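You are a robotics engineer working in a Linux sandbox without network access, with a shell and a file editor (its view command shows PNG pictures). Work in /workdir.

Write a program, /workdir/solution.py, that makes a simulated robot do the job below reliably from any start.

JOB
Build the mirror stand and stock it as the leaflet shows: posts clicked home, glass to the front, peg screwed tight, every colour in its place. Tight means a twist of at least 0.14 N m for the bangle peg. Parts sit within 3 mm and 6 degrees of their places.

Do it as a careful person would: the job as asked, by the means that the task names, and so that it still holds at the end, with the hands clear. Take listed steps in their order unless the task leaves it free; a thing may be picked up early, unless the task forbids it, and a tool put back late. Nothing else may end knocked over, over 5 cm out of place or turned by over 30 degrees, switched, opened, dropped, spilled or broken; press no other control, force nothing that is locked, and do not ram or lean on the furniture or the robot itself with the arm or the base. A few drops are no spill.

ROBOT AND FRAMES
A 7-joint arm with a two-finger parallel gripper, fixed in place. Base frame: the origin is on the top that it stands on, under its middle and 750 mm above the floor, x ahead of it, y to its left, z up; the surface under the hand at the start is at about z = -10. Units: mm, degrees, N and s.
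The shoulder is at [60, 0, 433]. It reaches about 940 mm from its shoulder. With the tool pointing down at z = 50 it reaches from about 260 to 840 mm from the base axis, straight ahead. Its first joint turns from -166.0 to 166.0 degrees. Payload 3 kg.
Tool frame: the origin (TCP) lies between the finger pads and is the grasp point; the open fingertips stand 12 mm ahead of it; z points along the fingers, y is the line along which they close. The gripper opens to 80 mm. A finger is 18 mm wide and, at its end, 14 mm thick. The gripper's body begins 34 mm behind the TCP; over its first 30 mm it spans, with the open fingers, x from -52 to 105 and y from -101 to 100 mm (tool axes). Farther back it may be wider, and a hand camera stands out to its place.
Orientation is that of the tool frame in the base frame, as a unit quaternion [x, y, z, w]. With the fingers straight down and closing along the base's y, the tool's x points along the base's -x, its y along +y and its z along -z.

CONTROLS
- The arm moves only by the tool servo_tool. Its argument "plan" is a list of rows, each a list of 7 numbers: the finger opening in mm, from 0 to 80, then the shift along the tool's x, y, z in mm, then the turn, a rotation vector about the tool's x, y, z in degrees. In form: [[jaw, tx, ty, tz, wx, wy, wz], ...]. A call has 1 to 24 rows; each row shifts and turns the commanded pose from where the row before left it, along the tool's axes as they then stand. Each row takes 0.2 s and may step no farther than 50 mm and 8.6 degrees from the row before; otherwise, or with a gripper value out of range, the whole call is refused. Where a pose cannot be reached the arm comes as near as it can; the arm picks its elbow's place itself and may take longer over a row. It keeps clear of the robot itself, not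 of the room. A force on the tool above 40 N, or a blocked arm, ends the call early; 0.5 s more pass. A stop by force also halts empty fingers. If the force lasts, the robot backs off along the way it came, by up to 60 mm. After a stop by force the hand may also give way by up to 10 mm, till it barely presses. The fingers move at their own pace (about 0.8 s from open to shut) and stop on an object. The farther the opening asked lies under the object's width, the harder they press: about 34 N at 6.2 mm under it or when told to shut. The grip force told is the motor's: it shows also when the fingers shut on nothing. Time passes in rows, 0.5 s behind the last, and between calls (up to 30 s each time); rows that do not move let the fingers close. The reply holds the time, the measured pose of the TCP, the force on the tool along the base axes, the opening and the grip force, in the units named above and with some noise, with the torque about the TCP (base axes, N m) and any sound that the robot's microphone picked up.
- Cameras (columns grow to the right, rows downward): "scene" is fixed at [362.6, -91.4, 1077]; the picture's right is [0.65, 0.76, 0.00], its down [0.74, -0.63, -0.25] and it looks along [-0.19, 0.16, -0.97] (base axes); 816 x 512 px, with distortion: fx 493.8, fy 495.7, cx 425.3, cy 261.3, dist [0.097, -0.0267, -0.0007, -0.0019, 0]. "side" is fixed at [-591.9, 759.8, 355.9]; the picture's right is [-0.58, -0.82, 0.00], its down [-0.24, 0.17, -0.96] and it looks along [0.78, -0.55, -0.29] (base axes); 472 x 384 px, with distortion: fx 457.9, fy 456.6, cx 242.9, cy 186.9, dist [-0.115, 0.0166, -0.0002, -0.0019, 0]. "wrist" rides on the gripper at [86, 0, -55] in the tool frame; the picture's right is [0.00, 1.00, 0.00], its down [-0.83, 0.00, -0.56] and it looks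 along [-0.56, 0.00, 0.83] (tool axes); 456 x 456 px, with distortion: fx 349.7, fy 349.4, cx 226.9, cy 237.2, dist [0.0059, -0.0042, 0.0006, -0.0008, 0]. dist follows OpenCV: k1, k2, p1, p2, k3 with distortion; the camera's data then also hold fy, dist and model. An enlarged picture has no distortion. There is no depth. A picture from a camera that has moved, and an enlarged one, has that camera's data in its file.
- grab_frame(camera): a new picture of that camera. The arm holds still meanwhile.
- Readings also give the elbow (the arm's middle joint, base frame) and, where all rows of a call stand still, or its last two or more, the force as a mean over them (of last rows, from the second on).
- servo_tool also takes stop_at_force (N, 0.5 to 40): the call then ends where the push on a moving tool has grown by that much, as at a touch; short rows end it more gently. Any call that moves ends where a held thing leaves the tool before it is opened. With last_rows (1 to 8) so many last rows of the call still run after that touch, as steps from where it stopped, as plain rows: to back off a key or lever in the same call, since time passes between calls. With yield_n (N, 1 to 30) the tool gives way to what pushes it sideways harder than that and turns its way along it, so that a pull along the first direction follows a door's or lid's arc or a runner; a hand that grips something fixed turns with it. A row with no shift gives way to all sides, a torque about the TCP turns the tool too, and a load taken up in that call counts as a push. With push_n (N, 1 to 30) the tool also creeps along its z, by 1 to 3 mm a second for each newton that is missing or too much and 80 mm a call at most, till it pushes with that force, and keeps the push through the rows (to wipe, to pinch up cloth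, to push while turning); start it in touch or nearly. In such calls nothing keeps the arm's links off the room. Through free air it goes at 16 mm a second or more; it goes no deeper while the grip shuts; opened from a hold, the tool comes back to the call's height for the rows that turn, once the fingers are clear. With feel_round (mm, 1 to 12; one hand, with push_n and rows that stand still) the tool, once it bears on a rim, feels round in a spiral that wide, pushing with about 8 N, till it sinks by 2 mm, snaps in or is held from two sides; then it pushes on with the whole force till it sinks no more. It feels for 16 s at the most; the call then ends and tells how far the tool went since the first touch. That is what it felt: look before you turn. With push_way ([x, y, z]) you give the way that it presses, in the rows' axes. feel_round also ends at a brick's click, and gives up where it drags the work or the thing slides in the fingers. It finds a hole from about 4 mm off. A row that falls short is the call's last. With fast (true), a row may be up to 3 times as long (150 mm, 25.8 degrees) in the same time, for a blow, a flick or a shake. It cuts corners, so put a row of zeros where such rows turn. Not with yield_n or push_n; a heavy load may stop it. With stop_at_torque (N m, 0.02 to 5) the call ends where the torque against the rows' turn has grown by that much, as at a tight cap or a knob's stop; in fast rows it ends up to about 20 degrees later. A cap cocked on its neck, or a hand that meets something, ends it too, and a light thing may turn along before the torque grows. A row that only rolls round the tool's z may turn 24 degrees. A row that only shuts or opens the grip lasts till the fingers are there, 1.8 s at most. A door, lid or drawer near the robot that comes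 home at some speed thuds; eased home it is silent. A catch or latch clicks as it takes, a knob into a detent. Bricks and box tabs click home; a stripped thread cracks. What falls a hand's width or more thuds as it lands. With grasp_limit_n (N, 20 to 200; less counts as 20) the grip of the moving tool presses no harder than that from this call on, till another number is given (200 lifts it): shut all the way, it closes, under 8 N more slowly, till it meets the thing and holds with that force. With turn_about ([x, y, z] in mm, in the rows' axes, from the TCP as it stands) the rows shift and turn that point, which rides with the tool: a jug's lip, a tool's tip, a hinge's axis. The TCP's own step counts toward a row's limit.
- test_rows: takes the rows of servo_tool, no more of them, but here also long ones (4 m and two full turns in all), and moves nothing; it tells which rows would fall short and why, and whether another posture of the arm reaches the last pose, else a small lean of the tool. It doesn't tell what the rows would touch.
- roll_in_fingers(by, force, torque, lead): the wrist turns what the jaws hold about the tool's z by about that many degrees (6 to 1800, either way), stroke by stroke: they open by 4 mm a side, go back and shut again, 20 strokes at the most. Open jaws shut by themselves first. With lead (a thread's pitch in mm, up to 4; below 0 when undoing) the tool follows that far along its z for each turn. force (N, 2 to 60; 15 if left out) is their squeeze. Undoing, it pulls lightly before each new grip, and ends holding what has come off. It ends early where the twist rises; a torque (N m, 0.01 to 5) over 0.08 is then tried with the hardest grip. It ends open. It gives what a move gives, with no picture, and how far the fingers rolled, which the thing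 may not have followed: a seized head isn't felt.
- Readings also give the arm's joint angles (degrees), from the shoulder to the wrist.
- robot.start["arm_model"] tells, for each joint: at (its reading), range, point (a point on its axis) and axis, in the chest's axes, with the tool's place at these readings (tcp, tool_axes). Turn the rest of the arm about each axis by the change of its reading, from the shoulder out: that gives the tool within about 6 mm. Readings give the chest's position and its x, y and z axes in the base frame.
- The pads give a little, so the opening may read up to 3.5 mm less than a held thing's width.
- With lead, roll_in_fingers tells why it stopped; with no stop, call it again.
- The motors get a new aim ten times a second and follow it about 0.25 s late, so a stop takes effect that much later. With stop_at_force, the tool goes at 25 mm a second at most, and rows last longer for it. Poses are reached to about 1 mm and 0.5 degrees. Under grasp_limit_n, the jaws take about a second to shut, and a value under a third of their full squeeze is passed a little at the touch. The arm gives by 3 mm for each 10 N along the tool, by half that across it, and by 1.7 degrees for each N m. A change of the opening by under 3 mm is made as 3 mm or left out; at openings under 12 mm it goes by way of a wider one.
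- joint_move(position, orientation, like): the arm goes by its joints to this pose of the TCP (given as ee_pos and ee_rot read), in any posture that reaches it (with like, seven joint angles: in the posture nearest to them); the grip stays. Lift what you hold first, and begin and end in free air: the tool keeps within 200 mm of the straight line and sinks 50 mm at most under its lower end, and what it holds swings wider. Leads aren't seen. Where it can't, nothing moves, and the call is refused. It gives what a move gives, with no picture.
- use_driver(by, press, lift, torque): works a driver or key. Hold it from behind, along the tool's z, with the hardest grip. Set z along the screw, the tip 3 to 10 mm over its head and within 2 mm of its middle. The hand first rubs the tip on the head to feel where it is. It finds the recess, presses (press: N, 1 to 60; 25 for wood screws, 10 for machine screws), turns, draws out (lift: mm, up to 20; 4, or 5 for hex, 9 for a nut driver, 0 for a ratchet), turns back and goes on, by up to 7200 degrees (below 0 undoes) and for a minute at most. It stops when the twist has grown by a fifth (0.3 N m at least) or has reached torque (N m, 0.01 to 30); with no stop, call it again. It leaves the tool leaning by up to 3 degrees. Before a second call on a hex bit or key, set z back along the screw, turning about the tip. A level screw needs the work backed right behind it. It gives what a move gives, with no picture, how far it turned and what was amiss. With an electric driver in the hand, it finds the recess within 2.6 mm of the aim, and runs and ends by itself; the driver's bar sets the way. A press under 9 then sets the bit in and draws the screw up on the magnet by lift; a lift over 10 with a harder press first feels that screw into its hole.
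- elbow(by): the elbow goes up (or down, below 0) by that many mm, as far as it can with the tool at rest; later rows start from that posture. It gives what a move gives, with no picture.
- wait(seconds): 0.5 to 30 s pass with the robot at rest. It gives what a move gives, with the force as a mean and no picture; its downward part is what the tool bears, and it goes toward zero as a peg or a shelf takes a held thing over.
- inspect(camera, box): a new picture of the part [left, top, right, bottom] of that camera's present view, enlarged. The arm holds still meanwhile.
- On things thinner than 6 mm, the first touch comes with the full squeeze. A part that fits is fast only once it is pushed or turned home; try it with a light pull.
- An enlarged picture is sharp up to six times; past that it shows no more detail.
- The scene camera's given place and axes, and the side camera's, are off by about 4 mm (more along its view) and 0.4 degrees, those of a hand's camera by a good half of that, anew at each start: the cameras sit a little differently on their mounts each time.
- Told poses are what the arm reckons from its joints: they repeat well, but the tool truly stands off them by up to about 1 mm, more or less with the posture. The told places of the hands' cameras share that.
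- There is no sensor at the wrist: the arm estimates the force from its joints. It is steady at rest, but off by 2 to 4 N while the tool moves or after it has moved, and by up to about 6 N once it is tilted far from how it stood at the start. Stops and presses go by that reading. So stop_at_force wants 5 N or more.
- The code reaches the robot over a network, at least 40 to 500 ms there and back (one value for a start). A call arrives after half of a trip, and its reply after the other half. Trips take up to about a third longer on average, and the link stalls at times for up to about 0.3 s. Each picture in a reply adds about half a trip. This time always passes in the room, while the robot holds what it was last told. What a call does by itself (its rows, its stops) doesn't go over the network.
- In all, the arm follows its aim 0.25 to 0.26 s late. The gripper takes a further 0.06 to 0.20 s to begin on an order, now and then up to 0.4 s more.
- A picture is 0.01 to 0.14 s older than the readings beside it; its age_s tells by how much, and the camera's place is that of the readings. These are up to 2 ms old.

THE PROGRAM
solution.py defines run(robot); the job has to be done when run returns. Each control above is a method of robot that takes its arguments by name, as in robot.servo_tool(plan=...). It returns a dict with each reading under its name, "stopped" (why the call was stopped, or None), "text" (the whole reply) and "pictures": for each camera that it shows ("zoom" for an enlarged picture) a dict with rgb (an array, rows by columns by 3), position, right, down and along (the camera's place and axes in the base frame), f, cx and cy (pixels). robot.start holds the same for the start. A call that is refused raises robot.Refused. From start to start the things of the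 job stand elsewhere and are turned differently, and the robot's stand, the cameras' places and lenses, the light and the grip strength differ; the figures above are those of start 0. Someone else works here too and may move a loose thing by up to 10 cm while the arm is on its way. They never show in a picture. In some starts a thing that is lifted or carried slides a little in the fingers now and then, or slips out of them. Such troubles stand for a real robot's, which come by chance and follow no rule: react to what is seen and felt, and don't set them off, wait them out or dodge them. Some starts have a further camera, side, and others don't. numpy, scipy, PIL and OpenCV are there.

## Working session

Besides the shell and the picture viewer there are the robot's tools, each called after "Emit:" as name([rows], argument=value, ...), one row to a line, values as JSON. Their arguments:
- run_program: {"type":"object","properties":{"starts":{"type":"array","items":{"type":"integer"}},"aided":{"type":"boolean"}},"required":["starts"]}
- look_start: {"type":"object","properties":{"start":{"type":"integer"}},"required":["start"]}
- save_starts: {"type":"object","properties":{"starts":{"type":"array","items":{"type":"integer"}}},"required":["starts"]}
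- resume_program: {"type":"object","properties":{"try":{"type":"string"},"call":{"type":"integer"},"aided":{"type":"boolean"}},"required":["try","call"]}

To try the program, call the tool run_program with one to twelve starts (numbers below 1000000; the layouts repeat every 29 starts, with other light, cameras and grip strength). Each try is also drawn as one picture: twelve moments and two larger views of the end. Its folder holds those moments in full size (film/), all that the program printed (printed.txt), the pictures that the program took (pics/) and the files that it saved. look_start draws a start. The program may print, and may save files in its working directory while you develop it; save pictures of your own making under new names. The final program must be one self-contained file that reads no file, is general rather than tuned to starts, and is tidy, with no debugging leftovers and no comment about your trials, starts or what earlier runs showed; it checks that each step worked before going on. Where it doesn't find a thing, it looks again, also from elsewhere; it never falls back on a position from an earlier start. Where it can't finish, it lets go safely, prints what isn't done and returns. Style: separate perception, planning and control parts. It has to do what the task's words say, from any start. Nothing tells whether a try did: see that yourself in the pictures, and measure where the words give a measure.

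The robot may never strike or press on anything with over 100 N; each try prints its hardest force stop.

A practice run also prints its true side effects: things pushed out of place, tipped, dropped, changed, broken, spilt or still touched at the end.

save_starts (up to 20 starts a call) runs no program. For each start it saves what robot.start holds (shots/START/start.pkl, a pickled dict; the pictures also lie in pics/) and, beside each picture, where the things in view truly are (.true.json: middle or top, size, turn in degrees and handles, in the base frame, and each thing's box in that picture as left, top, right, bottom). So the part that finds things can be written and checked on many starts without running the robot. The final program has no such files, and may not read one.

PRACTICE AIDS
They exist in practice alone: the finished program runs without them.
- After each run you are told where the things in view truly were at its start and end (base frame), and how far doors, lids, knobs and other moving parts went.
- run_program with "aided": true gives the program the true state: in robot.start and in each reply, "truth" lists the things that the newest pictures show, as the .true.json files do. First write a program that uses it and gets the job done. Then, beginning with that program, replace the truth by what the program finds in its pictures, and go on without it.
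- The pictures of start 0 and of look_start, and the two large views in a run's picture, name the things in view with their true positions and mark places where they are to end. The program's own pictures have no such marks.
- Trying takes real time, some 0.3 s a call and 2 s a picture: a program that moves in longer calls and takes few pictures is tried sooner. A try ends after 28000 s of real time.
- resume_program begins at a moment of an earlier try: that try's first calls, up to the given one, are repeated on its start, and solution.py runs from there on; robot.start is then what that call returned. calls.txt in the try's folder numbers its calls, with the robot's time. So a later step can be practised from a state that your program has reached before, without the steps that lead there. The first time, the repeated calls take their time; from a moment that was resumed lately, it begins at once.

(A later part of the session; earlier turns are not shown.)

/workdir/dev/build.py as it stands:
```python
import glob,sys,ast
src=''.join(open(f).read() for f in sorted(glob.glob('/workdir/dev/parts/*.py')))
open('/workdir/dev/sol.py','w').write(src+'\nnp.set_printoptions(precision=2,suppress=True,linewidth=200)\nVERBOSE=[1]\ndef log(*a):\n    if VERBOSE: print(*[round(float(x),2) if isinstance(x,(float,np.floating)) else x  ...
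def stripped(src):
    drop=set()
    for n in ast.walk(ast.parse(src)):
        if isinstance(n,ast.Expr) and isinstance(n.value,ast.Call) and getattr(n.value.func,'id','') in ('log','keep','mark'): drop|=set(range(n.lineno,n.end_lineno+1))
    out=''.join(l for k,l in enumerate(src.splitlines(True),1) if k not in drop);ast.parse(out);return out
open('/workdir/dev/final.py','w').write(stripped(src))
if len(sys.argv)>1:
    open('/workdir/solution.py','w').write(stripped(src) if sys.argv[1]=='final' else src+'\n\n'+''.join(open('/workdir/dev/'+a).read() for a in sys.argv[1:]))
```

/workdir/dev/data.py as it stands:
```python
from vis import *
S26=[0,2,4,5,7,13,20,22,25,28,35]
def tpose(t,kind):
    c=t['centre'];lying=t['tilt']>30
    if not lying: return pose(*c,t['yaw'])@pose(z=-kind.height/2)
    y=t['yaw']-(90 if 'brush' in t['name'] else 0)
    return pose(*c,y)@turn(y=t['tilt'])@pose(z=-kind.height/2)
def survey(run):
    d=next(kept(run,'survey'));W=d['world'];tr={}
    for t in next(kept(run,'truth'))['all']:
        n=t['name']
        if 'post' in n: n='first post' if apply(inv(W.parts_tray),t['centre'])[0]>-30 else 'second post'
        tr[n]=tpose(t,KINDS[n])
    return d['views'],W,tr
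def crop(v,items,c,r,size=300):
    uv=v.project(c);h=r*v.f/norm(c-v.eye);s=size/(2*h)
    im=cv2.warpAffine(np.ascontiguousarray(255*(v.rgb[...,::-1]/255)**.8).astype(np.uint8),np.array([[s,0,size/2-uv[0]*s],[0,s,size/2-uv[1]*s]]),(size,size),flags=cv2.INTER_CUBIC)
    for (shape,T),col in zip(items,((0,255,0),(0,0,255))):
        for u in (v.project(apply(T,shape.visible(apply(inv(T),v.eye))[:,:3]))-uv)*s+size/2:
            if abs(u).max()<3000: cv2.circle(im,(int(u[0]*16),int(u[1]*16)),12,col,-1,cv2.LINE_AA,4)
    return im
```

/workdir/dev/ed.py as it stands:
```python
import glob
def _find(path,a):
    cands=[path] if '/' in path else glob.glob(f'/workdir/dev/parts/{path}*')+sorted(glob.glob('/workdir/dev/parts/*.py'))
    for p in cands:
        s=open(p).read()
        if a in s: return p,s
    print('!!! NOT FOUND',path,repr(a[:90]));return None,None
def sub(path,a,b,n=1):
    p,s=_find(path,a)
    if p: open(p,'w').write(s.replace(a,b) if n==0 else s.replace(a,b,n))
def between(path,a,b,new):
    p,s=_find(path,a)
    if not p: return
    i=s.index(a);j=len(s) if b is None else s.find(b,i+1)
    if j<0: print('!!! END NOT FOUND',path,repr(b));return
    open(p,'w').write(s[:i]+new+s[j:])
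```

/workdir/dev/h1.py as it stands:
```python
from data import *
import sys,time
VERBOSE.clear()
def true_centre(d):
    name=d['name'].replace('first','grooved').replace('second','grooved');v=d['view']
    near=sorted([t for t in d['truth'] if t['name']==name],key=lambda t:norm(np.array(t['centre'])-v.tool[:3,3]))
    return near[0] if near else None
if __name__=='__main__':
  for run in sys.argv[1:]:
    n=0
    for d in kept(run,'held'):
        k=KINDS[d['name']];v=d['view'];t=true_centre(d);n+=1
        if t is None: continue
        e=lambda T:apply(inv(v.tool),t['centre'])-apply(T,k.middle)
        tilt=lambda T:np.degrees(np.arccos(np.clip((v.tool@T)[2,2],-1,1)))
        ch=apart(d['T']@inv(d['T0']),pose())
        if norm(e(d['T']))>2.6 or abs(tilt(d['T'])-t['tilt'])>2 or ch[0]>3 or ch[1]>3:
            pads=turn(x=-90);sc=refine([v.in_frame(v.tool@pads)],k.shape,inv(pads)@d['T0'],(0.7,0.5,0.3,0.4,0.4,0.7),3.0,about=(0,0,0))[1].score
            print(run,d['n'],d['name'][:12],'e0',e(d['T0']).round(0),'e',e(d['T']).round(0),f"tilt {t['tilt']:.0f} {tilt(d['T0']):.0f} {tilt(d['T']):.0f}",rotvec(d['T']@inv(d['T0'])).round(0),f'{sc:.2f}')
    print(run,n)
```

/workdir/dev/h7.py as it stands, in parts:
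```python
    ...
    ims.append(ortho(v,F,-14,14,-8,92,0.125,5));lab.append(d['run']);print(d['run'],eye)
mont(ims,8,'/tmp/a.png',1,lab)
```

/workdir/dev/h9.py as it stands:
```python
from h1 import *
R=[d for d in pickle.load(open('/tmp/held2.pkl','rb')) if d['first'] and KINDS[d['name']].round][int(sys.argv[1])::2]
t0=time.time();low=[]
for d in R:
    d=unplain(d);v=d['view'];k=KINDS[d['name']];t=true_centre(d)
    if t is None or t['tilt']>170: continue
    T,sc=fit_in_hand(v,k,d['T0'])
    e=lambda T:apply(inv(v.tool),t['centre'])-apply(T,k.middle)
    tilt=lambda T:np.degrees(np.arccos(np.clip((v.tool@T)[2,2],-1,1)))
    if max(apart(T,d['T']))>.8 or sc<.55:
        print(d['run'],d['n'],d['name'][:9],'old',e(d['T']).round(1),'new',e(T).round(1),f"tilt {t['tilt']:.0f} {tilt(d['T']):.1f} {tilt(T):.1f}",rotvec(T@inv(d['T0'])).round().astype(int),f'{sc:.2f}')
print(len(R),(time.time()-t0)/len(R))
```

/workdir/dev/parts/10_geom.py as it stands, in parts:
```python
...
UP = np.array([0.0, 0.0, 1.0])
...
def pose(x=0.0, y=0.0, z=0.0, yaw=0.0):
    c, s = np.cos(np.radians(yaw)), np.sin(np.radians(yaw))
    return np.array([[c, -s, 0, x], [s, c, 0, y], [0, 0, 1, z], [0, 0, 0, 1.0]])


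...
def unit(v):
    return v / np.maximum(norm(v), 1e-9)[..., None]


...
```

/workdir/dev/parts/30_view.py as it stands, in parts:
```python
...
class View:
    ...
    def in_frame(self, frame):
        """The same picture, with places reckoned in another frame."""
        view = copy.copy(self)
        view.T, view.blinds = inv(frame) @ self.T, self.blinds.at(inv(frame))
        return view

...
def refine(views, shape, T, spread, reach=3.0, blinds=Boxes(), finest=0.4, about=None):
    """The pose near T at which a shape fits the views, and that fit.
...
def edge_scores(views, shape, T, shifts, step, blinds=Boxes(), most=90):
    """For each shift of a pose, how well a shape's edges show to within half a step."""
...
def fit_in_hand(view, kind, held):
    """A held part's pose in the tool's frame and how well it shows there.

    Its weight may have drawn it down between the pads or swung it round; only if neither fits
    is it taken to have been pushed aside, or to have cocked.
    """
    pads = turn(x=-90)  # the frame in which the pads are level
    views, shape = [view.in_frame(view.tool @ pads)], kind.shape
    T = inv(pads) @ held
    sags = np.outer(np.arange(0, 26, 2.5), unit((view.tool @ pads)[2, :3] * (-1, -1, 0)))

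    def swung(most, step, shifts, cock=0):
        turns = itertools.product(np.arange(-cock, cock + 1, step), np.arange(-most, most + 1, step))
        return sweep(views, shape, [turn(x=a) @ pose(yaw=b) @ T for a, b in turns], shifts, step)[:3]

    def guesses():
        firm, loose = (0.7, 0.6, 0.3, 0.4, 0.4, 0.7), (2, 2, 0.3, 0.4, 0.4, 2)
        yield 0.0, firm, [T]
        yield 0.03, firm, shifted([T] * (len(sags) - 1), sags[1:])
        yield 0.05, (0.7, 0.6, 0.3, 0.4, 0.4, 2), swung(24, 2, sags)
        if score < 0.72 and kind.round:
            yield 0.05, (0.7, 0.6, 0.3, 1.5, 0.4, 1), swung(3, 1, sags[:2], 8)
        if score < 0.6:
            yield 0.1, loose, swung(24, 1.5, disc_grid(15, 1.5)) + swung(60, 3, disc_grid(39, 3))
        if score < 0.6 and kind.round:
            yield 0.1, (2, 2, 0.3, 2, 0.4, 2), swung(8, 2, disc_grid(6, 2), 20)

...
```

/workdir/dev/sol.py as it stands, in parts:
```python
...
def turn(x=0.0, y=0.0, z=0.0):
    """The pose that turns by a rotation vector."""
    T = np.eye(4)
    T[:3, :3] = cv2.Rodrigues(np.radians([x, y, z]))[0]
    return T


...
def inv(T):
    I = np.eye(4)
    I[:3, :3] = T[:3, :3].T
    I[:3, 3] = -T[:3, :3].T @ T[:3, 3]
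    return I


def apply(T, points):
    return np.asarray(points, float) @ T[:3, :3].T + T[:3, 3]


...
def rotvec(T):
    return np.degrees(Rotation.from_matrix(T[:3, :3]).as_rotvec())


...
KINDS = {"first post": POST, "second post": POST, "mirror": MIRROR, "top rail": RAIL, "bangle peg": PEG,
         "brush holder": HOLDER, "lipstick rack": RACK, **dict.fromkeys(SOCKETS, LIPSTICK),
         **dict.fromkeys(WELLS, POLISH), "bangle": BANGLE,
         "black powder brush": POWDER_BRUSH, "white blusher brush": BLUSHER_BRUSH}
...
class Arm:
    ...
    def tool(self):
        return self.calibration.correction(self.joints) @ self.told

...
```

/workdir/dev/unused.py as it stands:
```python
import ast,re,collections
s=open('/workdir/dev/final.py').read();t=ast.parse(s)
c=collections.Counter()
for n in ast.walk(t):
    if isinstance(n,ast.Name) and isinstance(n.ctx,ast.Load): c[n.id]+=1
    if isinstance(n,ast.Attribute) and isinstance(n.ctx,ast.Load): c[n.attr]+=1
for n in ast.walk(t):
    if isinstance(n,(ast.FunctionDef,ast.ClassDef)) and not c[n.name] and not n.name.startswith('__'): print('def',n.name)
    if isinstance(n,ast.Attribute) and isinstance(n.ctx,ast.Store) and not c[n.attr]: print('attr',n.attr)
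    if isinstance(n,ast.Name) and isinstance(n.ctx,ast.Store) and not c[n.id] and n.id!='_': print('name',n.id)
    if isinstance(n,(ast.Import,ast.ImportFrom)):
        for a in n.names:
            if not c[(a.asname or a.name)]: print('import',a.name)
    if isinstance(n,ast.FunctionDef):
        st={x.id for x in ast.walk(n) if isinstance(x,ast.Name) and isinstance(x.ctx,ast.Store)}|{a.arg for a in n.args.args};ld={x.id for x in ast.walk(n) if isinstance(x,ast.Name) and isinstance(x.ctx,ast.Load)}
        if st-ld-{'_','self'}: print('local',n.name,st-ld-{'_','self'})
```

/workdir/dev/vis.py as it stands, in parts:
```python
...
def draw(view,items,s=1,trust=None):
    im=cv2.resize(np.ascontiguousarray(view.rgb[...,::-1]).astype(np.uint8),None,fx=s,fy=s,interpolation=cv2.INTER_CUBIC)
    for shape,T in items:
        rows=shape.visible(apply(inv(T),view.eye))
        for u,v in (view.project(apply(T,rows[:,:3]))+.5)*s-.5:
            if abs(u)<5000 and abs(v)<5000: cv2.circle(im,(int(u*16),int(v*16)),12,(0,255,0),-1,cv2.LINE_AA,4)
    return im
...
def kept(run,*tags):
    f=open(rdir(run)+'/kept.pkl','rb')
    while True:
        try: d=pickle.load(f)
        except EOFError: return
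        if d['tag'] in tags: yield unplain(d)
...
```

```bash
cd /workdir/dev && cat > h10.py <<'EOF'
from h1 import *
d=[d for d in kept('49.205','held') if d['n']==805][0];v=d['view'];k=KINDS[d['name']];t=true_centre(d)
pads=turn(x=-90);views=[v.in_frame(v.tool@pads)];T=inv(pads)@d['T0']
e=lambda T:apply(inv(v.tool),t['centre'])-apply(T,k.middle)
ims=[]
for a in (-6,-4,-3,-2,0,2,3,4,6):
    F,fit=refine(views,k.shape,turn(x=a)@T,(0.7,0.6,0.3,1.5,0.4,1),3.0,about=(0,0,0))
    print(a,round(fit.score,2),round(fit.evidence,1),rotvec(pads@F@inv(d['T0'])),e(pads@F),edge_scores(views,k.shape,turn(x=a)@T,np.zeros((1,3)),1))
    if abs(a)==3: ims.append(draw(v,[(k.shape,v.tool@pads@F)]))
cv2.imwrite('/tmp/a.png',np.hstack(ims))
EOF
python3 h10.py
```

```text
-6 0.52 18.4 [-5.13 -0.2   0.18] [ 1.32  3.26 -0.33] [0.4]
-4 0.51 18.1 [-3.6  -0.11  0.25] [ 1.32  3.21 -0.27] [0.4]
-3 0.53 18.7 [-2.69 -0.34  0.26] [ 1.15  3.28 -0.44] [0.4]
-2 0.54 18.8 [-1.9  -0.19  0.32] [ 1.13  3.26 -0.3 ] [0.39]
0 0.52 18.4 [-0.15 -0.25  0.28] [ 1.09  3.38 -0.35] [0.37]
2 0.52 18.4 [ 1.48 -0.19  0.32] [ 1.07  3.41 -0.28] [0.4]
3 0.53 18.7 [ 2.31 -0.15  0.3 ] [ 1.12  3.46 -0.27] [0.39]
4 0.53 18.6 [ 3.3  -0.02  0.35] [ 1.16  3.47 -0.2 ] [0.39]
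6 0.54 18.9 [4.89 0.08 0.38] [ 1.24  3.48 -0.15] [0.34]
```

View /tmp/a.png

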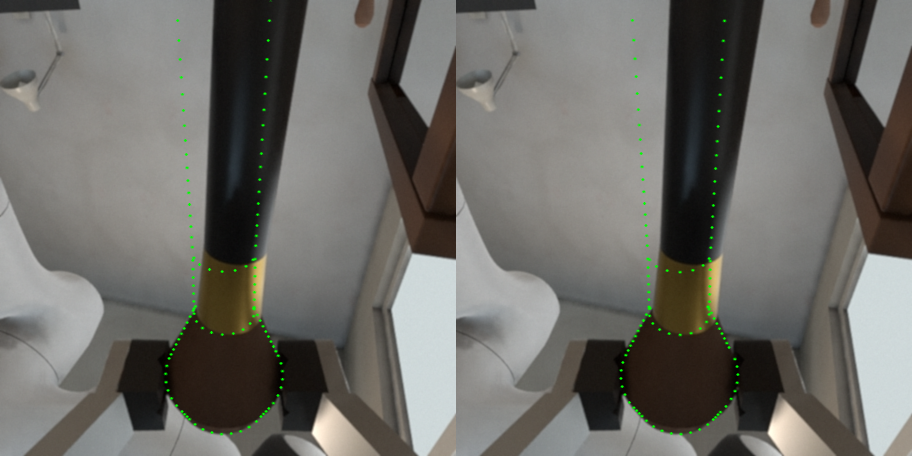

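```bash
cd /workdir/dev && grep -n "def turn" -A6 parts/10_geom.py; python3 - <<'EOF'
from ed import *
sub('30','''    def swung(most, step, shifts, cock=0):''','''    across = unit(np.cross(UP, T[:3, 2]))  # the axis about which a round part can cock

    def swung(most, step, shifts, cock=0):''')
sub('30','''(-1, -1, 0)))

    across''','''(-1, -1, 0)))
    across''')
sub('30','[turn(x=a) @ pose(yaw=b) @ T for a, b in turns]','[turn(*a * across) @ pose(yaw=b) @ T for a, b in turns]')
sub('30','(0.7, 0.6, 0.3, 1.5, 0.4, 1), swung(3, 1, sags[:2], 8)','(0.7, 0.6, 0.3, *(0.4 + abs(across[:2])), 1), swung(3, 1, sags[:2], 8)')
sub('30','(2, 2, 0.3, 2, 0.4, 2), swung(8','(2, 2, 0.3, *(0.4 + 1.6 * abs(across[:2])), 2), swung(8')
EOF
python3 build.py dev.py; grep -n "def unit" -A4 parts/10_geom.py; (python3 h9.py 0 > /tmp/p0 & python3 h9.py 1 > /tmp/p1; wait); diff /tmp/o0 /tmp/p0; diff /tmp/o1 /tmp/p1
```

```text
33:def turn(x=0.0, y=0.0, z=0.0):
34-    """The pose that turns by a rotation vector."""
35-    T = np.eye(4)
36-    T[:3, :3] = cv2.Rodrigues(np.radians([x, y, z]))[0]
37-    return T
38-
39-
88:def unit(v):
89-    return v / np.maximum(norm(v), 1e-9)[..., None]
90-
91-
92-def angle_between(a, b):
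6c6
< 046.13 571 white blu old [ 0.6 -0.7 -1.5] new [-0.2 -0.8 -0.9] tilt 8 7.8 7.8 [-7 -4  0] 0.78
---
> 046.13 571 white blu old [ 0.6 -0.7 -1.5] new [-0.2 -0.7 -0.9] tilt 8 7.8 7.8 [-7 -4  0] 0.78
12,13c12,13
< 049.205 805 black pow old [ 1.   3.4 -0.3] new [ 1.   3.4 -0.3] tilt 4 0.4 0.4 [0 0 0] 0.54
< 184 0.4422321565773176
---
> 049.205 805 black pow old [ 1.   3.4 -0.3] new [-0.   0.2 -1.2] tilt 4 0.4 4.6 [ 0 -2  4] 0.76
> 184 0.456737932951554
9c9
< 183 0.44131582291399846
---
> 183 0.45321638336598546
```

```bash
cd /workdir/dev && python3 unused.py; awk 'length>120 && $0 !~ /^ *(log|keep)\(/ {print FILENAME":"FNR": "$0}' parts/*.py; head -30 parts/10_geom.py
```

```text
local plan_hand {'moving'}
def run
def on_level
local sink {'stopped'}
parts/10_geom.py:157:         """On the way from each point to an eye, the share after which the last box is left behind (0 if there is none)."""
parts/20_kit.py:111:         spans += [(s * x, s * (x - 4.5), -y + 4, y - 4, 0, TRAY_RIM), (-x + 4, x - 4, s * y, s * (y - 4.5), 0, TRAY_RIM)]
parts/20_kit.py:150:     shape.boxes = Boxes.spans((-68, 68, 9.8, 18, 0, 28), (-68, 68, -18, -9.8, 0, 28), *[(*x, -18, 18, 0, 28) for x in walls])
parts/20_kit.py:163:     shape = Shape.turned(profile, drums, 2.5, soft=(1, 4)).painted((0, 0, 109), {71: OWN, 89: "gold", np.inf: "bristle"})
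parts/20_kit.py:194:     shape = Shape.turned([(10.5, 0), (13.8, 3.1), (13.9, 29), (8, 35.7), (7, 66)], [(14, 0, 33), (7.5, 33, 66)], 2.5, (1,))
parts/20_kit.py:216: ROOM = Boxes.spans((-1500, 1500, -1500, 500, -100, 0), (-1500, 1500, 370, 500, 0, 1500))  # table and wall behind the board
parts/20_kit.py:265:     return grasps([(0, 0, 111, 0)], ALL_ROUND, (0, 60), width) + grasps([(0, 0, 111, 0)], ALL_ROUND, (90,), width, 0, 6) + askew
parts/20_kit.py:305:             + grasps([(0, 0, z, 8 - z / 30) for z in np.linspace(17, 133, 7)], QUARTERS, (26, 35, 50, *FLAT, 145, 154), 22, 0, 6.5),
parts/20_kit.py:337:                 for grasp in grasps([(0, 0, z, -z / 30) for z in (10, 20, 35)], ALL_ROUND, (lean,), 13, depth=lean / 10 - 2)])
parts/20_kit.py:438:         for T, half in (*self.tops, *((raised(p.T, p.kind.height), p.kind.shape.edges.points[:, :2].max(0)) for p in blocks)):
parts/20_kit.py:498:         fixed = [(p.kind.shape, SEATS[p.name].T) for p in self.parts.values() if p.placed and p.kind in (POST, RACK, HOLDER)]
parts/20_kit.py:513:         loose = [p for p in self.parts.values() if p.T is not None and not p.placed and not (p.kind.stand and p.T[2, 2] > 0.9)]
parts/30_view.py:100:             self._likenesses[name] = (np.nan_to_num(lit, nan=1.0) / (1 + (norm(off) / (1.4 * width)) ** 6)).astype(np.float32)
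parts/30_view.py:134:         self.groups = np.array([abs(rows[:, 3:6]).argmax(1), thirds[:, np.ptp(shape.edges.points, axis=0).argmax()]], int)
parts/30_view.py:140:         self.weight = self.length / np.sqrt(1 + (tangent @ tangent.T) ** 8 @ self.length / 6)  # rare directions count more
parts/34_finder.py:85:     level = raised(shifted(level, (apply(T, middle) - apply(level, middle)) * (1, 1, 0)), world.floor(apply(T, [middle]))[0])
parts/34_finder.py:90:     return max(((score * ramp(box_clearance(shape.boxes, T, fixtures)[0], -16, -4), T) for score, T in options), key=first)
parts/34_finder.py:122:     """A part's pose as the views show it near where it was: None if it is gone, the old one if they do not show the place."""
parts/50_plan.py:92:     """The least gap of the arm's links to the obstacles; gaps within the robot, which it minds itself, count fourfold."""
parts/52_plan2.py:78:                 extra += costs[k] + 3 * abs(at[:, 2, 1]) + [g.cost / 2 + world.mistrust(T) for g, T in zip(group[k], at)]
parts/52_plan2.py:97:             trial = np.max([least] + [np.where(arm_clearance(q, obstacles) > 5, posture_cost(q), np.inf) for q in qs], 0)
parts/52_plan2.py:142:         return [Seat(T, part.kind.stand, part.kind.stand - 18) for T in world.stands(part) if norm(taken - T[:3, 3]).min() > 15]
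parts/52_plan2.py:234:         found = [(lengths[k - 1] + 10 * n, path[:k + 1]) for k in (4, 6, 8, 11, 14, 18) if reached[k] and gap[k] > ROOMY]
parts/52_plan2.py:294:         attitude = pose(yaw=t * spin) @ blend(A, pose(yaw=-spin) @ B, t) if upright else arm_frames(start + t * (goal - start))[0, 7]
parts/52_plan2.py:310:         remote = (apply(inv(world.board), places)[:, 1] > 45) | ~world.over_table(places) | STAND.hide(places, -1e5 * UP)
parts/52_plan2.py:313:                         + 3 * (box_clearance(hand + load, tools, haunts) < 12) + np.minimum(posture_cost(joints), 9) / 6)
parts/52_plan2.py:372:         return np.array([box_clearance(moving, tools, fixed) for moving, fixed in pairs] + [arm_clearance(path, obstacles)])
parts/52_plan2.py:451:         cost[k] += 5 * blinds.hide(points, cameras[k, :3, 3]).mean() + abs(q[k] - now).max() / 150 + world.mistrust(tools[k])
parts/54_slide.py:70:     """Finds a slide its station: a tray is gripped by an empty stand, all else is pushed.  Tells whether there is one."""
parts/54_slide.py:72:     for tray, stands, width, z in ((world.parts_tray, POST_STANDS, 30, 16), (world.stock_tray, BRUSH_STANDS.values(), 22, 24)):
parts/54_slide.py:102:     """Pushes near the ends of a low part's long sides and, but for brushes, at their middle; it may lever round a corner."""
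parts/54_slide.py:147:                 helps = any(slides_freely(world, wish) for wish in wishes) and any(freeing_slides(world, part, gives, []))
parts/54_slide.py:159:     rests = [rest for rest in rests if norm(apply(rest.T, kind.middle) - away_from) > 190 and rest.T[2, 3] < world.table + 20]
parts/60_control.py:118:         """Goes along a straight joint path by the joints, in halves where the robot refuses; tells whether it got there."""
parts/62_eyes.py:158:         stops = apply(world.board, [(0, 0, 0), (330, 60, 0), (500, -150, 0), (0, -220, 0), (-500, -150, 0), (-330, 60, 0)])
parts/64_hand.py:46:         """Brings the empty fingers to a pose, trying to either side where they land on a rim; tells whether they got there."""
parts/64_hand.py:53:             blocked = arm.move(goal @ pose(aside), step=3, stop_at_force=9) and apart(arm.tool, goal)[0] > 2 + abs(aside)
parts/64_hand.py:84:         self.hold(part, Grasp(take.grasp.T @ twist([miss[0, 3], 0, miss[2, 3], 0, rotvec(miss)[1], 0]), take.grasp.width))
parts/64_hand.py:102:         """Carries the held part over a seat and looks at both; gives the station and the tool's goal as they then are."""
parts/64_hand.py:131:         """Brings the held part into its seat, trying round the aim where it lands on the rim; tells whether it went in."""
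parts/64_hand.py:149:         self.arm.nudge(-UP * (7 + 0.35 * force), step=0.8, stop_at_force=max(5.0, force - max(0, self.arm.force[2] - 2)))
parts/64_hand.py:249:             self.world.slide(slide.T, slide.motion(norm((arm.tool - station.tool)[:3, 3] - slide.play) / norm(slide.by)))
parts/64_hand.py:279:         """Turns the peg stroke by stroke; tells whether the twist, as it falls away when the fingers open, got enough."""
"""Builds the mirror stand and stocks it in the order of its leaflet.

The parts of this file: geometry helpers, the kit's shapes, perception (edge and
colour fits of those shapes), planning (kinematics, clearances, grasps), control
(moves and fits) and the job.  Lengths are in mm, angles in degrees, and poses
are 4 x 4 matrices in the robot's base frame.
"""
import contextlib
import copy
import functools
import itertools

import cv2
import numpy as np
from scipy import ndimage, optimize, sparse
from scipy.sparse.csgraph import dijkstra
from scipy.spatial.transform import Rotation

# ============================================================== geometry helpers

UP = np.array([0.0, 0.0, 1.0])


def first(items):
    return items[0]


def pose(x=0.0, y=0.0, z=0.0, yaw=0.0):
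    c, s = np.cos(np.radians(yaw)), np.sin(np.radians(yaw))
    return np.array([[c, -s, 0, x], [s, c, 0, y], [0, 0, 1, z], [0, 0, 0, 1.0]])
```

Emit:
run_program(starts=[205,219,220,221,222,223,224,225,226,227,228,229], aided=true)

```text
start 205: the program ran to its end; ended at 1784 s after 857 calls; force stops 0; side effects: none; picture: runs/050_start205/film.png
truly, at the start (base frame, mm): mirror middle [367.0, 296.0, 63.0], turned -100.0 degrees; top rail middle [184.0, 327.0, 15.0], turned -100.0 degrees; bangle middle [370.0, -423.0, 9.0], turned -91.0 degrees; lipstick rack middle [195.0, -325.0, 15.0], turned -91.0 degrees; brush holder middle [215.0, -435.0, 23.0], turned -91.0 degrees; red lipstick middle [256.0, -356.0, 37.0], turned -91.0 degrees; pink lipstick middle [258.0, -266.0, 37.0], turned -91.0 degrees; orange lipstick middle [293.0, -435.0, 37.0], turned 150.0 degrees; purple lipstick middle [244.0, -310.0, 37.0], turned -169.0 degrees; teal nail polish middle [327.0, -273.0, 34.0], turned -41.0 degrees; yellow nail polish middle [316.0, -342.0, 34.0], turned -91.0 degrees; black powder brush middle [408.0, -245.0, 12.0], turned 75.0 degrees; white blusher brush middle [382.0, -338.0, 62.0], turned -91.0 degrees; grooved post middle [278.0, 372.0, 75.0], turned -100.0 degrees; grooved post middle [268.0, 313.0, 75.0], turned -100.0 degrees; bangle peg middle [250.0, 259.0, 21.0], turned -66.0 degrees
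truly, at the end (base frame, mm): mirror middle [395.0, -22.0, 79.0], turned -90.0 degrees; top rail middle [395.0, -21.0, 148.0], turned 90.0 degrees; bangle middle [314.0, -145.0, 25.0], turned 28.0 degrees; lipstick rack middle [305.0, 12.0, 19.0], turned 90.0 degrees; brush holder middle [320.0, 114.0, 27.0], turned 90.0 degrees; red lipstick middle [305.0, 62.0, 45.0], turned 0.0 degrees; pink lipstick middle [305.0, 28.0, 45.0], turned 180.0 degrees; orange lipstick middle [305.0, -5.0, 45.0], turned 180.0 degrees; purple lipstick middle [306.0, -37.0, 45.0], turned 90.0 degrees; teal nail polish middle [292.0, -82.0, 38.0], turned 23.0 degrees; yellow nail polish middle [339.0, -83.0, 38.0], turned -135.0 degrees; black powder brush middle [340.0, 114.0, 70.0], turned -151.0 degrees; white blusher brush middle [299.0, 115.0, 70.0], turned 30.0 degrees; grooved post middle [396.0, 67.0, 79.0], turned -90.0 degrees; grooved post middle [395.0, -109.0, 79.0], turned 90.0 degrees; bangle peg middle [314.0, -145.0, 43.0], turned 103.0 degrees
                                                                                                                                                                                                                                                                                                                                                                                                                                                                                                                                                                                                                                                                                                                                                                                                                                                                                                                                                                                                                                                                                                                                                                                                                                                                                                                                                                                         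                                                                                                                                                                                                                                                                                                                                                                                                                                                                                                                                                                                                                                                                                                                                                                                                                                                                                                                                                                                                                                                                                                                                                                                          
open: [] 1640 s

start 219: the program ran to its end; ended at 1068 s after 626 calls; force stops 0; side effects: none; picture: runs/050_start219/film.png
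truly, at the start (base frame, mm): mirror middle [355.0, 145.0, 64.0], turned -90.0 degrees; top rail middle [170.0, 144.0, 16.0], turned -90.0 degrees; bangle middle [412.0, -574.0, 10.0], turned -87.0 degrees; lipstick rack middle [230.0, -489.0, 16.0], turned -87.0 degrees; brush holder middle [258.0, -598.0, 24.0], turned -87.0 degrees; red lipstick middle [307.0, -553.0, 38.0], turned -98.0 degrees; pink lipstick middle [290.0, -518.0, 38.0], turned 174.0 degrees; orange lipstick middle [346.0, -558.0, 38.0], turned -87.0 degrees; purple lipstick middle [402.0, -647.0, 32.0], turned 113.0 degrees; teal nail polish middle [349.0, -437.0, 35.0], turned -87.0 degrees; yellow nail polish middle [303.0, -424.0, 35.0], turned -75.0 degrees; black powder brush middle [414.0, -434.0, 63.0], turned -87.0 degrees; white blusher brush middle [417.0, -489.0, 63.0], turned -87.0 degrees; grooved post middle [255.0, 204.0, 76.0], turned -90.0 degrees; grooved post middle [255.0, 144.0, 76.0], turned -90.0 degrees; bangle peg middle [256.0, 74.0, 28.0], turned 90.0 degrees
truly, at the end (base frame, mm): mirror middle [385.0, -196.0, 80.0], turned -87.0 degrees; top rail middle [385.0, -196.0, 149.0], turned 93.0 degrees; bangle middle [311.0, -325.0, 26.0], turned 21.0 degrees; lipstick rack middle [293.0, -169.0, 20.0], turned 93.0 degrees; brush holder middle [301.0, -66.0, 28.0], turned 93.0 degrees; red lipstick middle [290.0, -120.0, 46.0], turned -87.0 degrees; pink lipstick middle [292.0, -153.0, 46.0], turned -176.0 degrees; orange lipstick middle [294.0, -186.0, 46.0], turned -87.0 degrees; purple lipstick middle [295.0, -218.0, 46.0], turned 93.0 degrees; teal nail polish middle [285.0, -263.0, 39.0], turned -24.0 degrees; yellow nail polish middle [333.0, -261.0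, 39.0], turned -101.0 degrees; black powder brush middle [322.0, -65.0, 71.0], turned -28.0 degrees; white blusher brush middle [281.0, -67.0, 71.0], turned 138.0 degrees; grooved post middle [389.0, -284.0, 80.0], turned 93.0 degrees; grooved post middle [380.0, -108.0, 80.0], turned -87.0 degrees; bangle peg middle [311.0, -325.0, 44.0], turned 35.0 degrees
                                                                                                                                                                                                                                                                                                                                                                                                                                                                                                                                                                                                                                                                                                                                                                                                                                                                                                                                                                                                                                                                                                                                                                                                                                                                                                                                                                                                                                                                                                                                                                                                                                                                                                                                                                                                                                                                                                                                                                                                                                                                                                                     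                                                                                                                                                                                                                                                                                                                                                                                                                                                              
open: [] 1087 s

start 220: the program ran to its end; ended at 1355 s after 747 calls; force stops 0; side effects: none; picture: runs/050_start220/film.png
truly, at the start (base frame, mm): mirror middle [25.0, 542.0, 64.0], turned -39.0 degrees; top rail middle [-91.0, 398.0, 16.0], turned -39.0 degrees; bangle middle [488.0, -37.0, 10.0], turned -53.0 degrees; lipstick rack middle [289.0, -67.0, 16.0], turned -53.0 degrees; brush holder middle [202.0, -134.0, 19.0], turned 5.0 degrees; red lipstick middle [357.0, -54.0, 38.0], turned -53.0 degrees; pink lipstick middle [388.0, 69.0, 38.0], turned 142.0 degrees; orange lipstick middle [406.0, -132.0, 38.0], turned 114.0 degrees; purple lipstick middle [307.0, -24.0, 38.0], turned -50.0 degrees; teal nail polish middle [410.0, -49.0, 35.0], turned -62.0 degrees; yellow nail polish middle [442.0, -110.0, 35.0], turned -145.0 degrees; black powder brush middle [626.0, 52.0, 7.0], turned -140.0 degrees; white blusher brush middle [444.0, 37.0, 64.0], turned -53.0 degrees; grooved post middle [-84.0, 502.0, 76.0], turned -39.0 degrees; grooved post middle [-38.0, 464.0, 76.0], turned -39.0 degrees; bangle peg middle [17.0, 420.0, 28.0], turned 141.0 degrees
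truly, at the end (base frame, mm): mirror middle [278.0, 259.0, 80.0], turned -59.0 degrees; top rail middle [278.0, 259.0, 149.0], turned -59.0 degrees; bangle middle [274.0, 110.0, 26.0], turned 53.0 degrees; lipstick rack middle [184.0, 240.0, 20.0], turned -59.0 degrees; brush holder middle [143.0, 335.0, 29.0], turned 120.0 degrees; red lipstick middle [159.0, 283.0, 46.0], turned 31.0 degrees; pink lipstick middle [175.0, 255.0, 46.0], turned -149.0 degrees; orange lipstick middle [192.0, 226.0, 46.0], turned 121.0 degrees; purple lipstick middle [209.0, 198.0, 46.0], turned -59.0 degrees; teal nail polish middle [221.0, 153.0, 39.0], turned -46.0 degrees; yellow nail polish middle [262.0, 177.0, 39.0], turned 113.0 degrees; black powder brush middle [161.0, 345.0, 72.0], turned 87.0 degrees; white blusher brush middle [126.0, 325.0, 72.0], turned 60.0 degrees; grooved post middle [323.0, 183.0, 80.0], turned -60.0 degrees; grooved post middle [233.0, 334.0, 80.0], turned -59.0 degrees; bangle peg middle [273.0, 110.0, 44.0], turned -6.0 degrees
                                                                                                                                                                                                                                                                                                                                                                                                                                                                                                                                                                                                                                                                                                                                                                                                                                                                                                                                                                                                                                                                                                                                                                                                                                                                                                                                                                                   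                                                                                                                                                                                                                                                                                                                                                                                                                                                                                                                                                                                                                                                                                                                                                                                                                                                                                                                                                                                                                                                                                                                                                                                                
open: [] 1351 s

start 221: the program ran to its end; ended at 1220 s after 692 calls; force stops 0; side effects: none; picture: runs/050_start221/film.png
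truly, at the start (base frame, mm): mirror middle [351.0, 244.0, 65.0], turned -82.0 degrees; top rail middle [168.0, 218.0, 17.0], turned -82.0 degrees; bangle middle [383.0, -462.0, 11.0], turned -87.0 degrees; lipstick rack middle [38.0, -306.0, 11.0], turned 79.0 degrees; brush holder middle [229.0, -485.0, 25.0], turned -87.0 degrees; red lipstick middle [326.0, -482.0, 39.0], turned 100.0 degrees; pink lipstick middle [249.0, -337.0, 39.0], turned -38.0 degrees; orange lipstick middle [317.0, -445.0, 39.0], turned -87.0 degrees; purple lipstick middle [278.0, -391.0, 39.0], turned 163.0 degrees; teal nail polish middle [292.0, -307.0, 36.0], turned -67.0 degrees; yellow nail polish middle [324.0, -385.0, 36.0], turned -87.0 degrees; black powder brush middle [471.0, -351.0, 8.0], turned 159.0 degrees; white blusher brush middle [389.0, -376.0, 64.0], turned -87.0 degrees; grooved post middle [244.0, 289.0, 77.0], turned -82.0 degrees; grooved post middle [252.0, 230.0, 77.0], turned -82.0 degrees; bangle peg middle [262.0, 161.0, 29.0], turned 98.0 degrees
truly, at the end (base frame, mm): mirror middle [392.0, -80.0, 81.0], turned -87.0 degrees; top rail middle [391.0, -81.0, 150.0], turned 93.0 degrees; bangle middle [318.0, -210.0, 27.0], turned 21.0 degrees; lipstick rack middle [299.0, -54.0, 21.0], turned 93.0 degrees; brush holder middle [308.0, 50.0, 29.0], turned 93.0 degrees; red lipstick middle [297.0, -4.0, 47.0], turned 3.0 degrees; pink lipstick middle [299.0, -37.0, 47.0], turned 2.0 degrees; orange lipstick middle [300.0, -70.0, 47.0], turned -177.0 degrees; purple lipstick middle [301.0, -103.0, 47.0], turned 93.0 degrees; teal nail polish middle [292.0, -148.0, 40.0], turned -122.0 degrees; yellow nail polish middle [340.0, -146.0, 40.0], turned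 -141.0 degrees; black powder brush middle [328.0, 51.0, 72.0], turned 42.0 degrees; white blusher brush middle [288.0, 49.0, 72.0], turned 94.0 degrees; grooved post middle [387.0, 7.0, 81.0], turned -87.0 degrees; grooved post middle [396.0, -169.0, 81.0], turned 93.0 degrees; bangle peg middle [318.0, -210.0, 45.0], turned 1.0 degrees
                                                                                                                                                                                                                                                                                                                                                                                                                                                                                                                                                                                                                                                                                                                                                                                                                                                                                                                                                                                                                                                                                                                                                                                                                                                                                                                                                                                                                                                                                                                                                                                                                                                                                                                                                                                                                                                                                                                                                                                                                                                                                                                                            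                                                                                                                                                                                                                                                                                                                                                                                                                                       
open: [] 1241 s

start 222: the program ran to its end; ended at 1632 s after 917 calls; force stops 0; side effects: none; picture: runs/050_start222/film.png
truly, at the start (base frame, mm): mirror middle [393.0, 120.0, 63.0], turned -95.0 degrees; top rail middle [208.0, 135.0, 15.0], turned -95.0 degrees; bangle middle [366.0, -588.0, 9.0], turned -164.0 degrees; lipstick rack middle [48.0, -460.0, 9.0], turned 96.0 degrees; brush holder middle [198.0, -618.0, 23.0], turned -91.0 degrees; red lipstick middle [245.0, -570.0, 37.0], turned 164.0 degrees; pink lipstick middle [323.0, -474.0, 37.0], turned -153.0 degrees; orange lipstick middle [289.0, -607.0, 37.0], turned 147.0 degrees; purple lipstick middle [240.0, -494.0, 37.0], turned -91.0 degrees; teal nail polish middle [279.0, -471.0, 34.0], turned -102.0 degrees; yellow nail polish middle [281.0, -518.0, 34.0], turned 9.0 degrees; black powder brush middle [401.0, -438.0, 11.0], turned -122.0 degrees; white blusher brush middle [365.0, -521.0, 62.0], turned -91.0 degrees; grooved post middle [298.0, 188.0, 75.0], turned -95.0 degrees; grooved post middle [293.0, 128.0, 75.0], turned -95.0 degrees; bangle peg middle [287.0, 58.0, 27.0], turned 85.0 degrees
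truly, at the end (base frame, mm): mirror middle [355.0, -226.0, 79.0], turned -91.0 degrees; top rail middle [355.0, -226.0, 148.0], turned 89.0 degrees; bangle middle [274.0, -350.0, 25.0], turned 135.0 degrees; lipstick rack middle [266.0, -193.0, 19.0], turned -91.0 degrees; brush holder middle [281.0, -89.0, 27.0], turned 89.0 degrees; red lipstick middle [267.0, -143.0, 45.0], turned 178.0 degrees; pink lipstick middle [266.0, -176.0, 45.0], turned 89.0 degrees; orange lipstick middle [265.0, -209.0, 45.0], turned 90.0 degrees; purple lipstick middle [264.0, -242.0, 45.0], turned -91.0 degrees; teal nail polish middle [251.0, -285.0, 38.0], turned -15.0 degrees; yellow nail polish middle [299.0, -287.0, 38.0], turned -35.0 degrees; black powder brush middle [301.0, -90.0, 70.0], turned -29.0 degrees; white blusher brush middle [261.0, -89.0, 70.0], turned -6.0 degrees; grooved post middle [354.0, -314.0, 79.0], turned 89.0 degrees; grooved post middle [357.0, -138.0, 79.0], turned 89.0 degrees; bangle peg middle [273.0, -350.0, 43.0], turned 57.0 degrees
                                                                                                                                                                                                                                                                                                                                                                                                                                                                                                                                                                                                                                                                                                                                                                                                                                                                                                                                                                                                                                                                                                                                                                                                                                                                                                                                                                          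                                                                                                                                                                                                                                                                                                                                                                                                                                                                                                                                                                                                                                                                                                                                                                                                                                                                                                                                                                                                                                                                                                                                                                                                         
open: [] 1644 s

start 223: the program ran to its end; ended at 1540 s after 818 calls; force stops 0; side effects: none; picture: runs/050_start223/film.png
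truly, at the start (base frame, mm): mirror middle [78.0, 432.0, 61.0], turned -45.0 degrees; top rail middle [-52.0, 300.0, 13.0], turned -45.0 degrees; bangle middle [595.0, -76.0, 7.0], turned -44.0 degrees; lipstick rack middle [404.0, -137.0, 13.0], turned -44.0 degrees; brush holder middle [498.0, -198.0, 22.0], turned -44.0 degrees; red lipstick middle [387.0, -59.0, 35.0], turned -88.0 degrees; pink lipstick middle [556.0, -154.0, 35.0], turned -173.0 degrees; orange lipstick middle [478.0, -274.0, 29.0], turned 148.0 degrees; purple lipstick middle [543.0, -111.0, 35.0], turned -72.0 degrees; teal nail polish middle [456.0, -18.0, 32.0], turned -44.0 degrees; yellow nail polish middle [499.0, -60.0, 32.0], turned -44.0 degrees; black powder brush middle [497.0, 95.0, 5.0], turned -111.0 degrees; white blusher brush middle [541.0, -10.0, 61.0], turned -44.0 degrees; grooved post middle [-35.0, 403.0, 74.0], turned -45.0 degrees; grooved post middle [7.0, 361.0, 74.0], turned -45.0 degrees; bangle peg middle [49.0, 296.0, 19.0], turned -18.0 degrees
truly, at the end (base frame, mm): mirror middle [339.0, 195.0, 77.0], turned -51.0 degrees; top rail middle [339.0, 194.0, 147.0], turned 129.0 degrees; bangle middle [356.0, 47.0, 23.0], turned 55.0 degrees; lipstick rack middle [249.0, 163.0, 17.0], turned -51.0 degrees; brush holder middle [195.0, 252.0, 26.0], turned 129.0 degrees; red lipstick middle [219.0, 202.0, 43.0], turned -51.0 degrees; pink lipstick middle [239.0, 176.0, 43.0], turned 129.0 degrees; orange lipstick middle [259.0, 150.0, 43.0], turned 129.0 degrees; purple lipstick middle [280.0, 124.0, 43.0], turned -141.0 degrees; teal nail polish middle [298.0, 82.0, 36.0], turned -111.0 degrees; yellow nail polish middle [335.0, 112.0, 36.0], turned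 -96.0 degrees; black powder brush middle [211.0, 264.0, 69.0], turned 5.0 degrees; white blusher brush middle [180.0, 239.0, 69.0], turned 83.0 degrees; grooved post middle [284.0, 264.0, 78.0], turned -51.0 degrees; grooved post middle [395.0, 126.0, 78.0], turned -51.0 degrees; bangle peg middle [355.0, 47.0, 42.0], turned 87.0 degrees
                                                                                                                                                                                                                                                                                                                                                                                                                                                                                                                                                                                                                                                                                                                                                                                                                                                                                                                                                                                                                                                                                                                                                                                                                                                                                                                                                                                                                                                                                                                                                                                                                                                                                                                                                                                                                                                                                                                                                                                                                                                                                                                                           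                                                                                                                                                                                                                                                                                                                                                                                                                                        
open: [] 1451 s

start 224: the program ran to its end; ended at 1147 s after 703 calls; force stops 0; side effects: none; picture: runs/050_start224/film.png
truly, at the start (base frame, mm): mirror middle [349.0, 288.0, 65.0], turned -64.0 degrees; top rail middle [183.0, 207.0, 17.0], turned -64.0 degrees; bangle middle [437.0, -482.0, 11.0], turned -25.0 degrees; lipstick rack middle [233.0, -444.0, 17.0], turned -79.0 degrees; brush holder middle [87.0, -392.0, 19.0], turned 8.0 degrees; red lipstick middle [310.0, -462.0, 39.0], turned -85.0 degrees; pink lipstick middle [314.0, -505.0, 39.0], turned -6.0 degrees; orange lipstick middle [365.0, -489.0, 39.0], turned 167.0 degrees; purple lipstick middle [291.0, -418.0, 39.0], turned -79.0 degrees; teal nail polish middle [344.0, -377.0, 36.0], turned -79.0 degrees; yellow nail polish middle [355.0, -436.0, 36.0], turned -79.0 degrees; black powder brush middle [408.0, -366.0, 64.0], turned -79.0 degrees; white blusher brush middle [418.0, -420.0, 64.0], turned -79.0 degrees; grooved post middle [233.0, 298.0, 77.0], turned -64.0 degrees; grooved post middle [260.0, 244.0, 77.0], turned -64.0 degrees; bangle peg middle [291.0, 181.0, 29.0], turned 116.0 degrees
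truly, at the end (base frame, mm): mirror middle [415.0, -99.0, 81.0], turned -88.0 degrees; top rail middle [415.0, -99.0, 150.0], turned 92.0 degrees; bangle middle [340.0, -228.0, 27.0], turned 142.0 degrees; lipstick rack middle [324.0, -71.0, 21.0], turned -88.0 degrees; brush holder middle [334.0, 32.0, 29.0], turned 92.0 degrees; red lipstick middle [322.0, -22.0, 47.0], turned 2.0 degrees; pink lipstick middle [323.0, -55.0, 47.0], turned 92.0 degrees; orange lipstick middle [324.0, -88.0, 47.0], turned 92.0 degrees; purple lipstick middle [325.0, -120.0, 47.0], turned -87.0 degrees; teal nail polish middle [315.0, -165.0, 40.0], turned -19.0 degrees; yellow nail polish middle [362.0, -164.0, 40.0], turned -138.0 degrees; black powder brush middle [354.0, 32.0, 72.0], turned 63.0 degrees; white blusher brush middle [313.0, 31.0, 72.0], turned 47.0 degrees; grooved post middle [412.0, -12.0, 81.0], turned -88.0 degrees; grooved post middle [419.0, -188.0, 81.0], turned 92.0 degrees; bangle peg middle [340.0, -228.0, 45.0], turned 109.0 degrees
                                                                                                                                                                                                                                                                                                                                                                                                                                                                                                                                                                                                                                                                                                                                                                                                                                                                                                                                                                                                                                                                                                                                                                                                                                                                                                                                                                                    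                                                                                                                                                                                                                                                                                                                                                                                                                                                                                                                                                                                                                                                                                                                                                                                                                                                                                                                                                                                                                                                                                                                                                                                               
open: [] 1131 s

start 225: the program ran to its end; ended at 1306 s after 761 calls; force stops 0; side effects: none; picture: runs/050_start225/film.png
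truly, at the start (base frame, mm): mirror middle [387.0, 265.0, 62.0], turned -95.0 degrees; top rail middle [202.0, 282.0, 14.0], turned -95.0 degrees; bangle middle [344.0, -442.0, 8.0], turned -99.0 degrees; lipstick rack middle [86.0, -276.0, 8.0], turned 33.0 degrees; brush holder middle [189.0, -433.0, 22.0], turned -99.0 degrees; red lipstick middle [270.0, -446.0, 36.0], turned 9.0 degrees; pink lipstick middle [254.0, -271.0, 36.0], turned -99.0 degrees; orange lipstick middle [425.0, -360.0, 30.0], turned -99.0 degrees; purple lipstick middle [247.0, -316.0, 36.0], turned -99.0 degrees; teal nail polish middle [317.0, -306.0, 33.0], turned 35.0 degrees; yellow nail polish middle [302.0, -354.0, 33.0], turned -99.0 degrees; black powder brush middle [409.0, -280.0, 11.0], turned 50.0 degrees; white blusher brush middle [367.0, -359.0, 61.0], turned -99.0 degrees; grooved post middle [292.0, 334.0, 74.0], turned -95.0 degrees; grooved post middle [287.0, 274.0, 74.0], turned -95.0 degrees; bangle peg middle [281.0, 204.0, 26.0], turned 85.0 degrees
truly, at the end (base frame, mm): mirror middle [399.0, -44.0, 78.0], turned -95.0 degrees; top rail middle [399.0, -44.0, 147.0], turned 85.0 degrees; bangle middle [309.0, -160.0, 24.0], turned -151.0 degrees; lipstick rack middle [311.0, -4.0, 18.0], turned -95.0 degrees; brush holder middle [333.0, 97.0, 26.0], turned -95.0 degrees; red lipstick middle [315.0, 45.0, 44.0], turned -95.0 degrees; pink lipstick middle [312.0, 12.0, 44.0], turned 175.0 degrees; orange lipstick middle [310.0, -20.0, 44.0], turned -95.0 degrees; purple lipstick middle [307.0, -53.0, 44.0], turned -95.0 degrees; teal nail polish middle [291.0, -96.0, 37.0], turned -31.0 degrees; yellow nail polish middle [338.0, -101.0, 37.0], turned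 -149.0 degrees; black powder brush middle [353.0, 96.0, 69.0], turned -71.0 degrees; white blusher brush middle [313.0, 99.0, 69.0], turned 128.0 degrees; grooved post middle [406.0, 44.0, 78.0], turned -95.0 degrees; grooved post middle [391.0, -131.0, 78.0], turned -95.0 degrees; bangle peg middle [308.0, -161.0, 42.0], turned 50.0 degrees
                                                                                                                                                                                                                                                                                                                                                                                                                                                                                                                                                                                                                                                                                                                                                                                                                                                                                                                                                                                                                                                                                                                                                                                                                                                                                                                                                                                                                                                                                                                                                                                                                                                                                                                                                                                                                                                                                                                                                                                                                                                                                                                                       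                                                                                                                                                                                                                                                                                                                                                                                                                                            
open: [] 1276 s

start 226: the program ran to its end; ended at 1151 s after 630 calls; force stops 0; side effects: none; picture: runs/050_start226/film.png
truly, at the start (base frame, mm): mirror middle [388.0, 46.0, 67.0], turned -96.0 degrees; top rail middle [204.0, 64.0, 19.0], turned -96.0 degrees; bangle middle [447.0, -687.0, 13.0], turned -89.0 degrees; lipstick rack middle [269.0, -594.0, 19.0], turned -89.0 degrees; brush holder middle [292.0, -704.0, 27.0], turned -89.0 degrees; red lipstick middle [330.0, -650.0, 41.0], turned -57.0 degrees; pink lipstick middle [330.0, -534.0, 41.0], turned -89.0 degrees; orange lipstick middle [372.0, -692.0, 41.0], turned 170.0 degrees; purple lipstick middle [331.0, -578.0, 41.0], turned -89.0 degrees; teal nail polish middle [390.0, -548.0, 38.0], turned -89.0 degrees; yellow nail polish middle [391.0, -608.0, 38.0], turned -89.0 degrees; black powder brush middle [455.0, -547.0, 66.0], turned -89.0 degrees; white blusher brush middle [456.0, -602.0, 66.0], turned -89.0 degrees; grooved post middle [294.0, 115.0, 79.0], turned -96.0 degrees; grooved post middle [288.0, 55.0, 79.0], turned -96.0 degrees; bangle peg middle [282.0, -14.0, 31.0], turned 84.0 degrees
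truly, at the end (base frame, mm): mirror middle [417.0, -283.0, 83.0], turned -86.0 degrees; top rail middle [417.0, -283.0, 152.0], turned -86.0 degrees; bangle middle [346.0, -414.0, 29.0], turned 125.0 degrees; lipstick rack middle [324.0, -258.0, 23.0], turned -86.0 degrees; brush holder middle [330.0, -154.0, 31.0], turned -86.0 degrees; red lipstick middle [321.0, -209.0, 49.0], turned 5.0 degrees; pink lipstick middle [323.0, -242.0, 49.0], turned -85.0 degrees; orange lipstick middle [325.0, -275.0, 49.0], turned 94.0 degrees; purple lipstick middle [328.0, -307.0, 49.0], turned -86.0 degrees; teal nail polish middle [319.0, -352.0, 42.0], turned -8.0 degrees; yellow nail polish middle [366.0, -349.0, 42.0], turned -86.0 degrees; black powder brush middle [349.0, -153.0, 74.0], turned 34.0 degrees; white blusher brush middle [309.0, -155.0, 74.0], turned 124.0 degrees; grooved post middle [423.0, -371.0, 83.0], turned 94.0 degrees; grooved post middle [410.0, -195.0, 83.0], turned -86.0 degrees; bangle peg middle [346.0, -414.0, 47.0], turned -93.0 degrees
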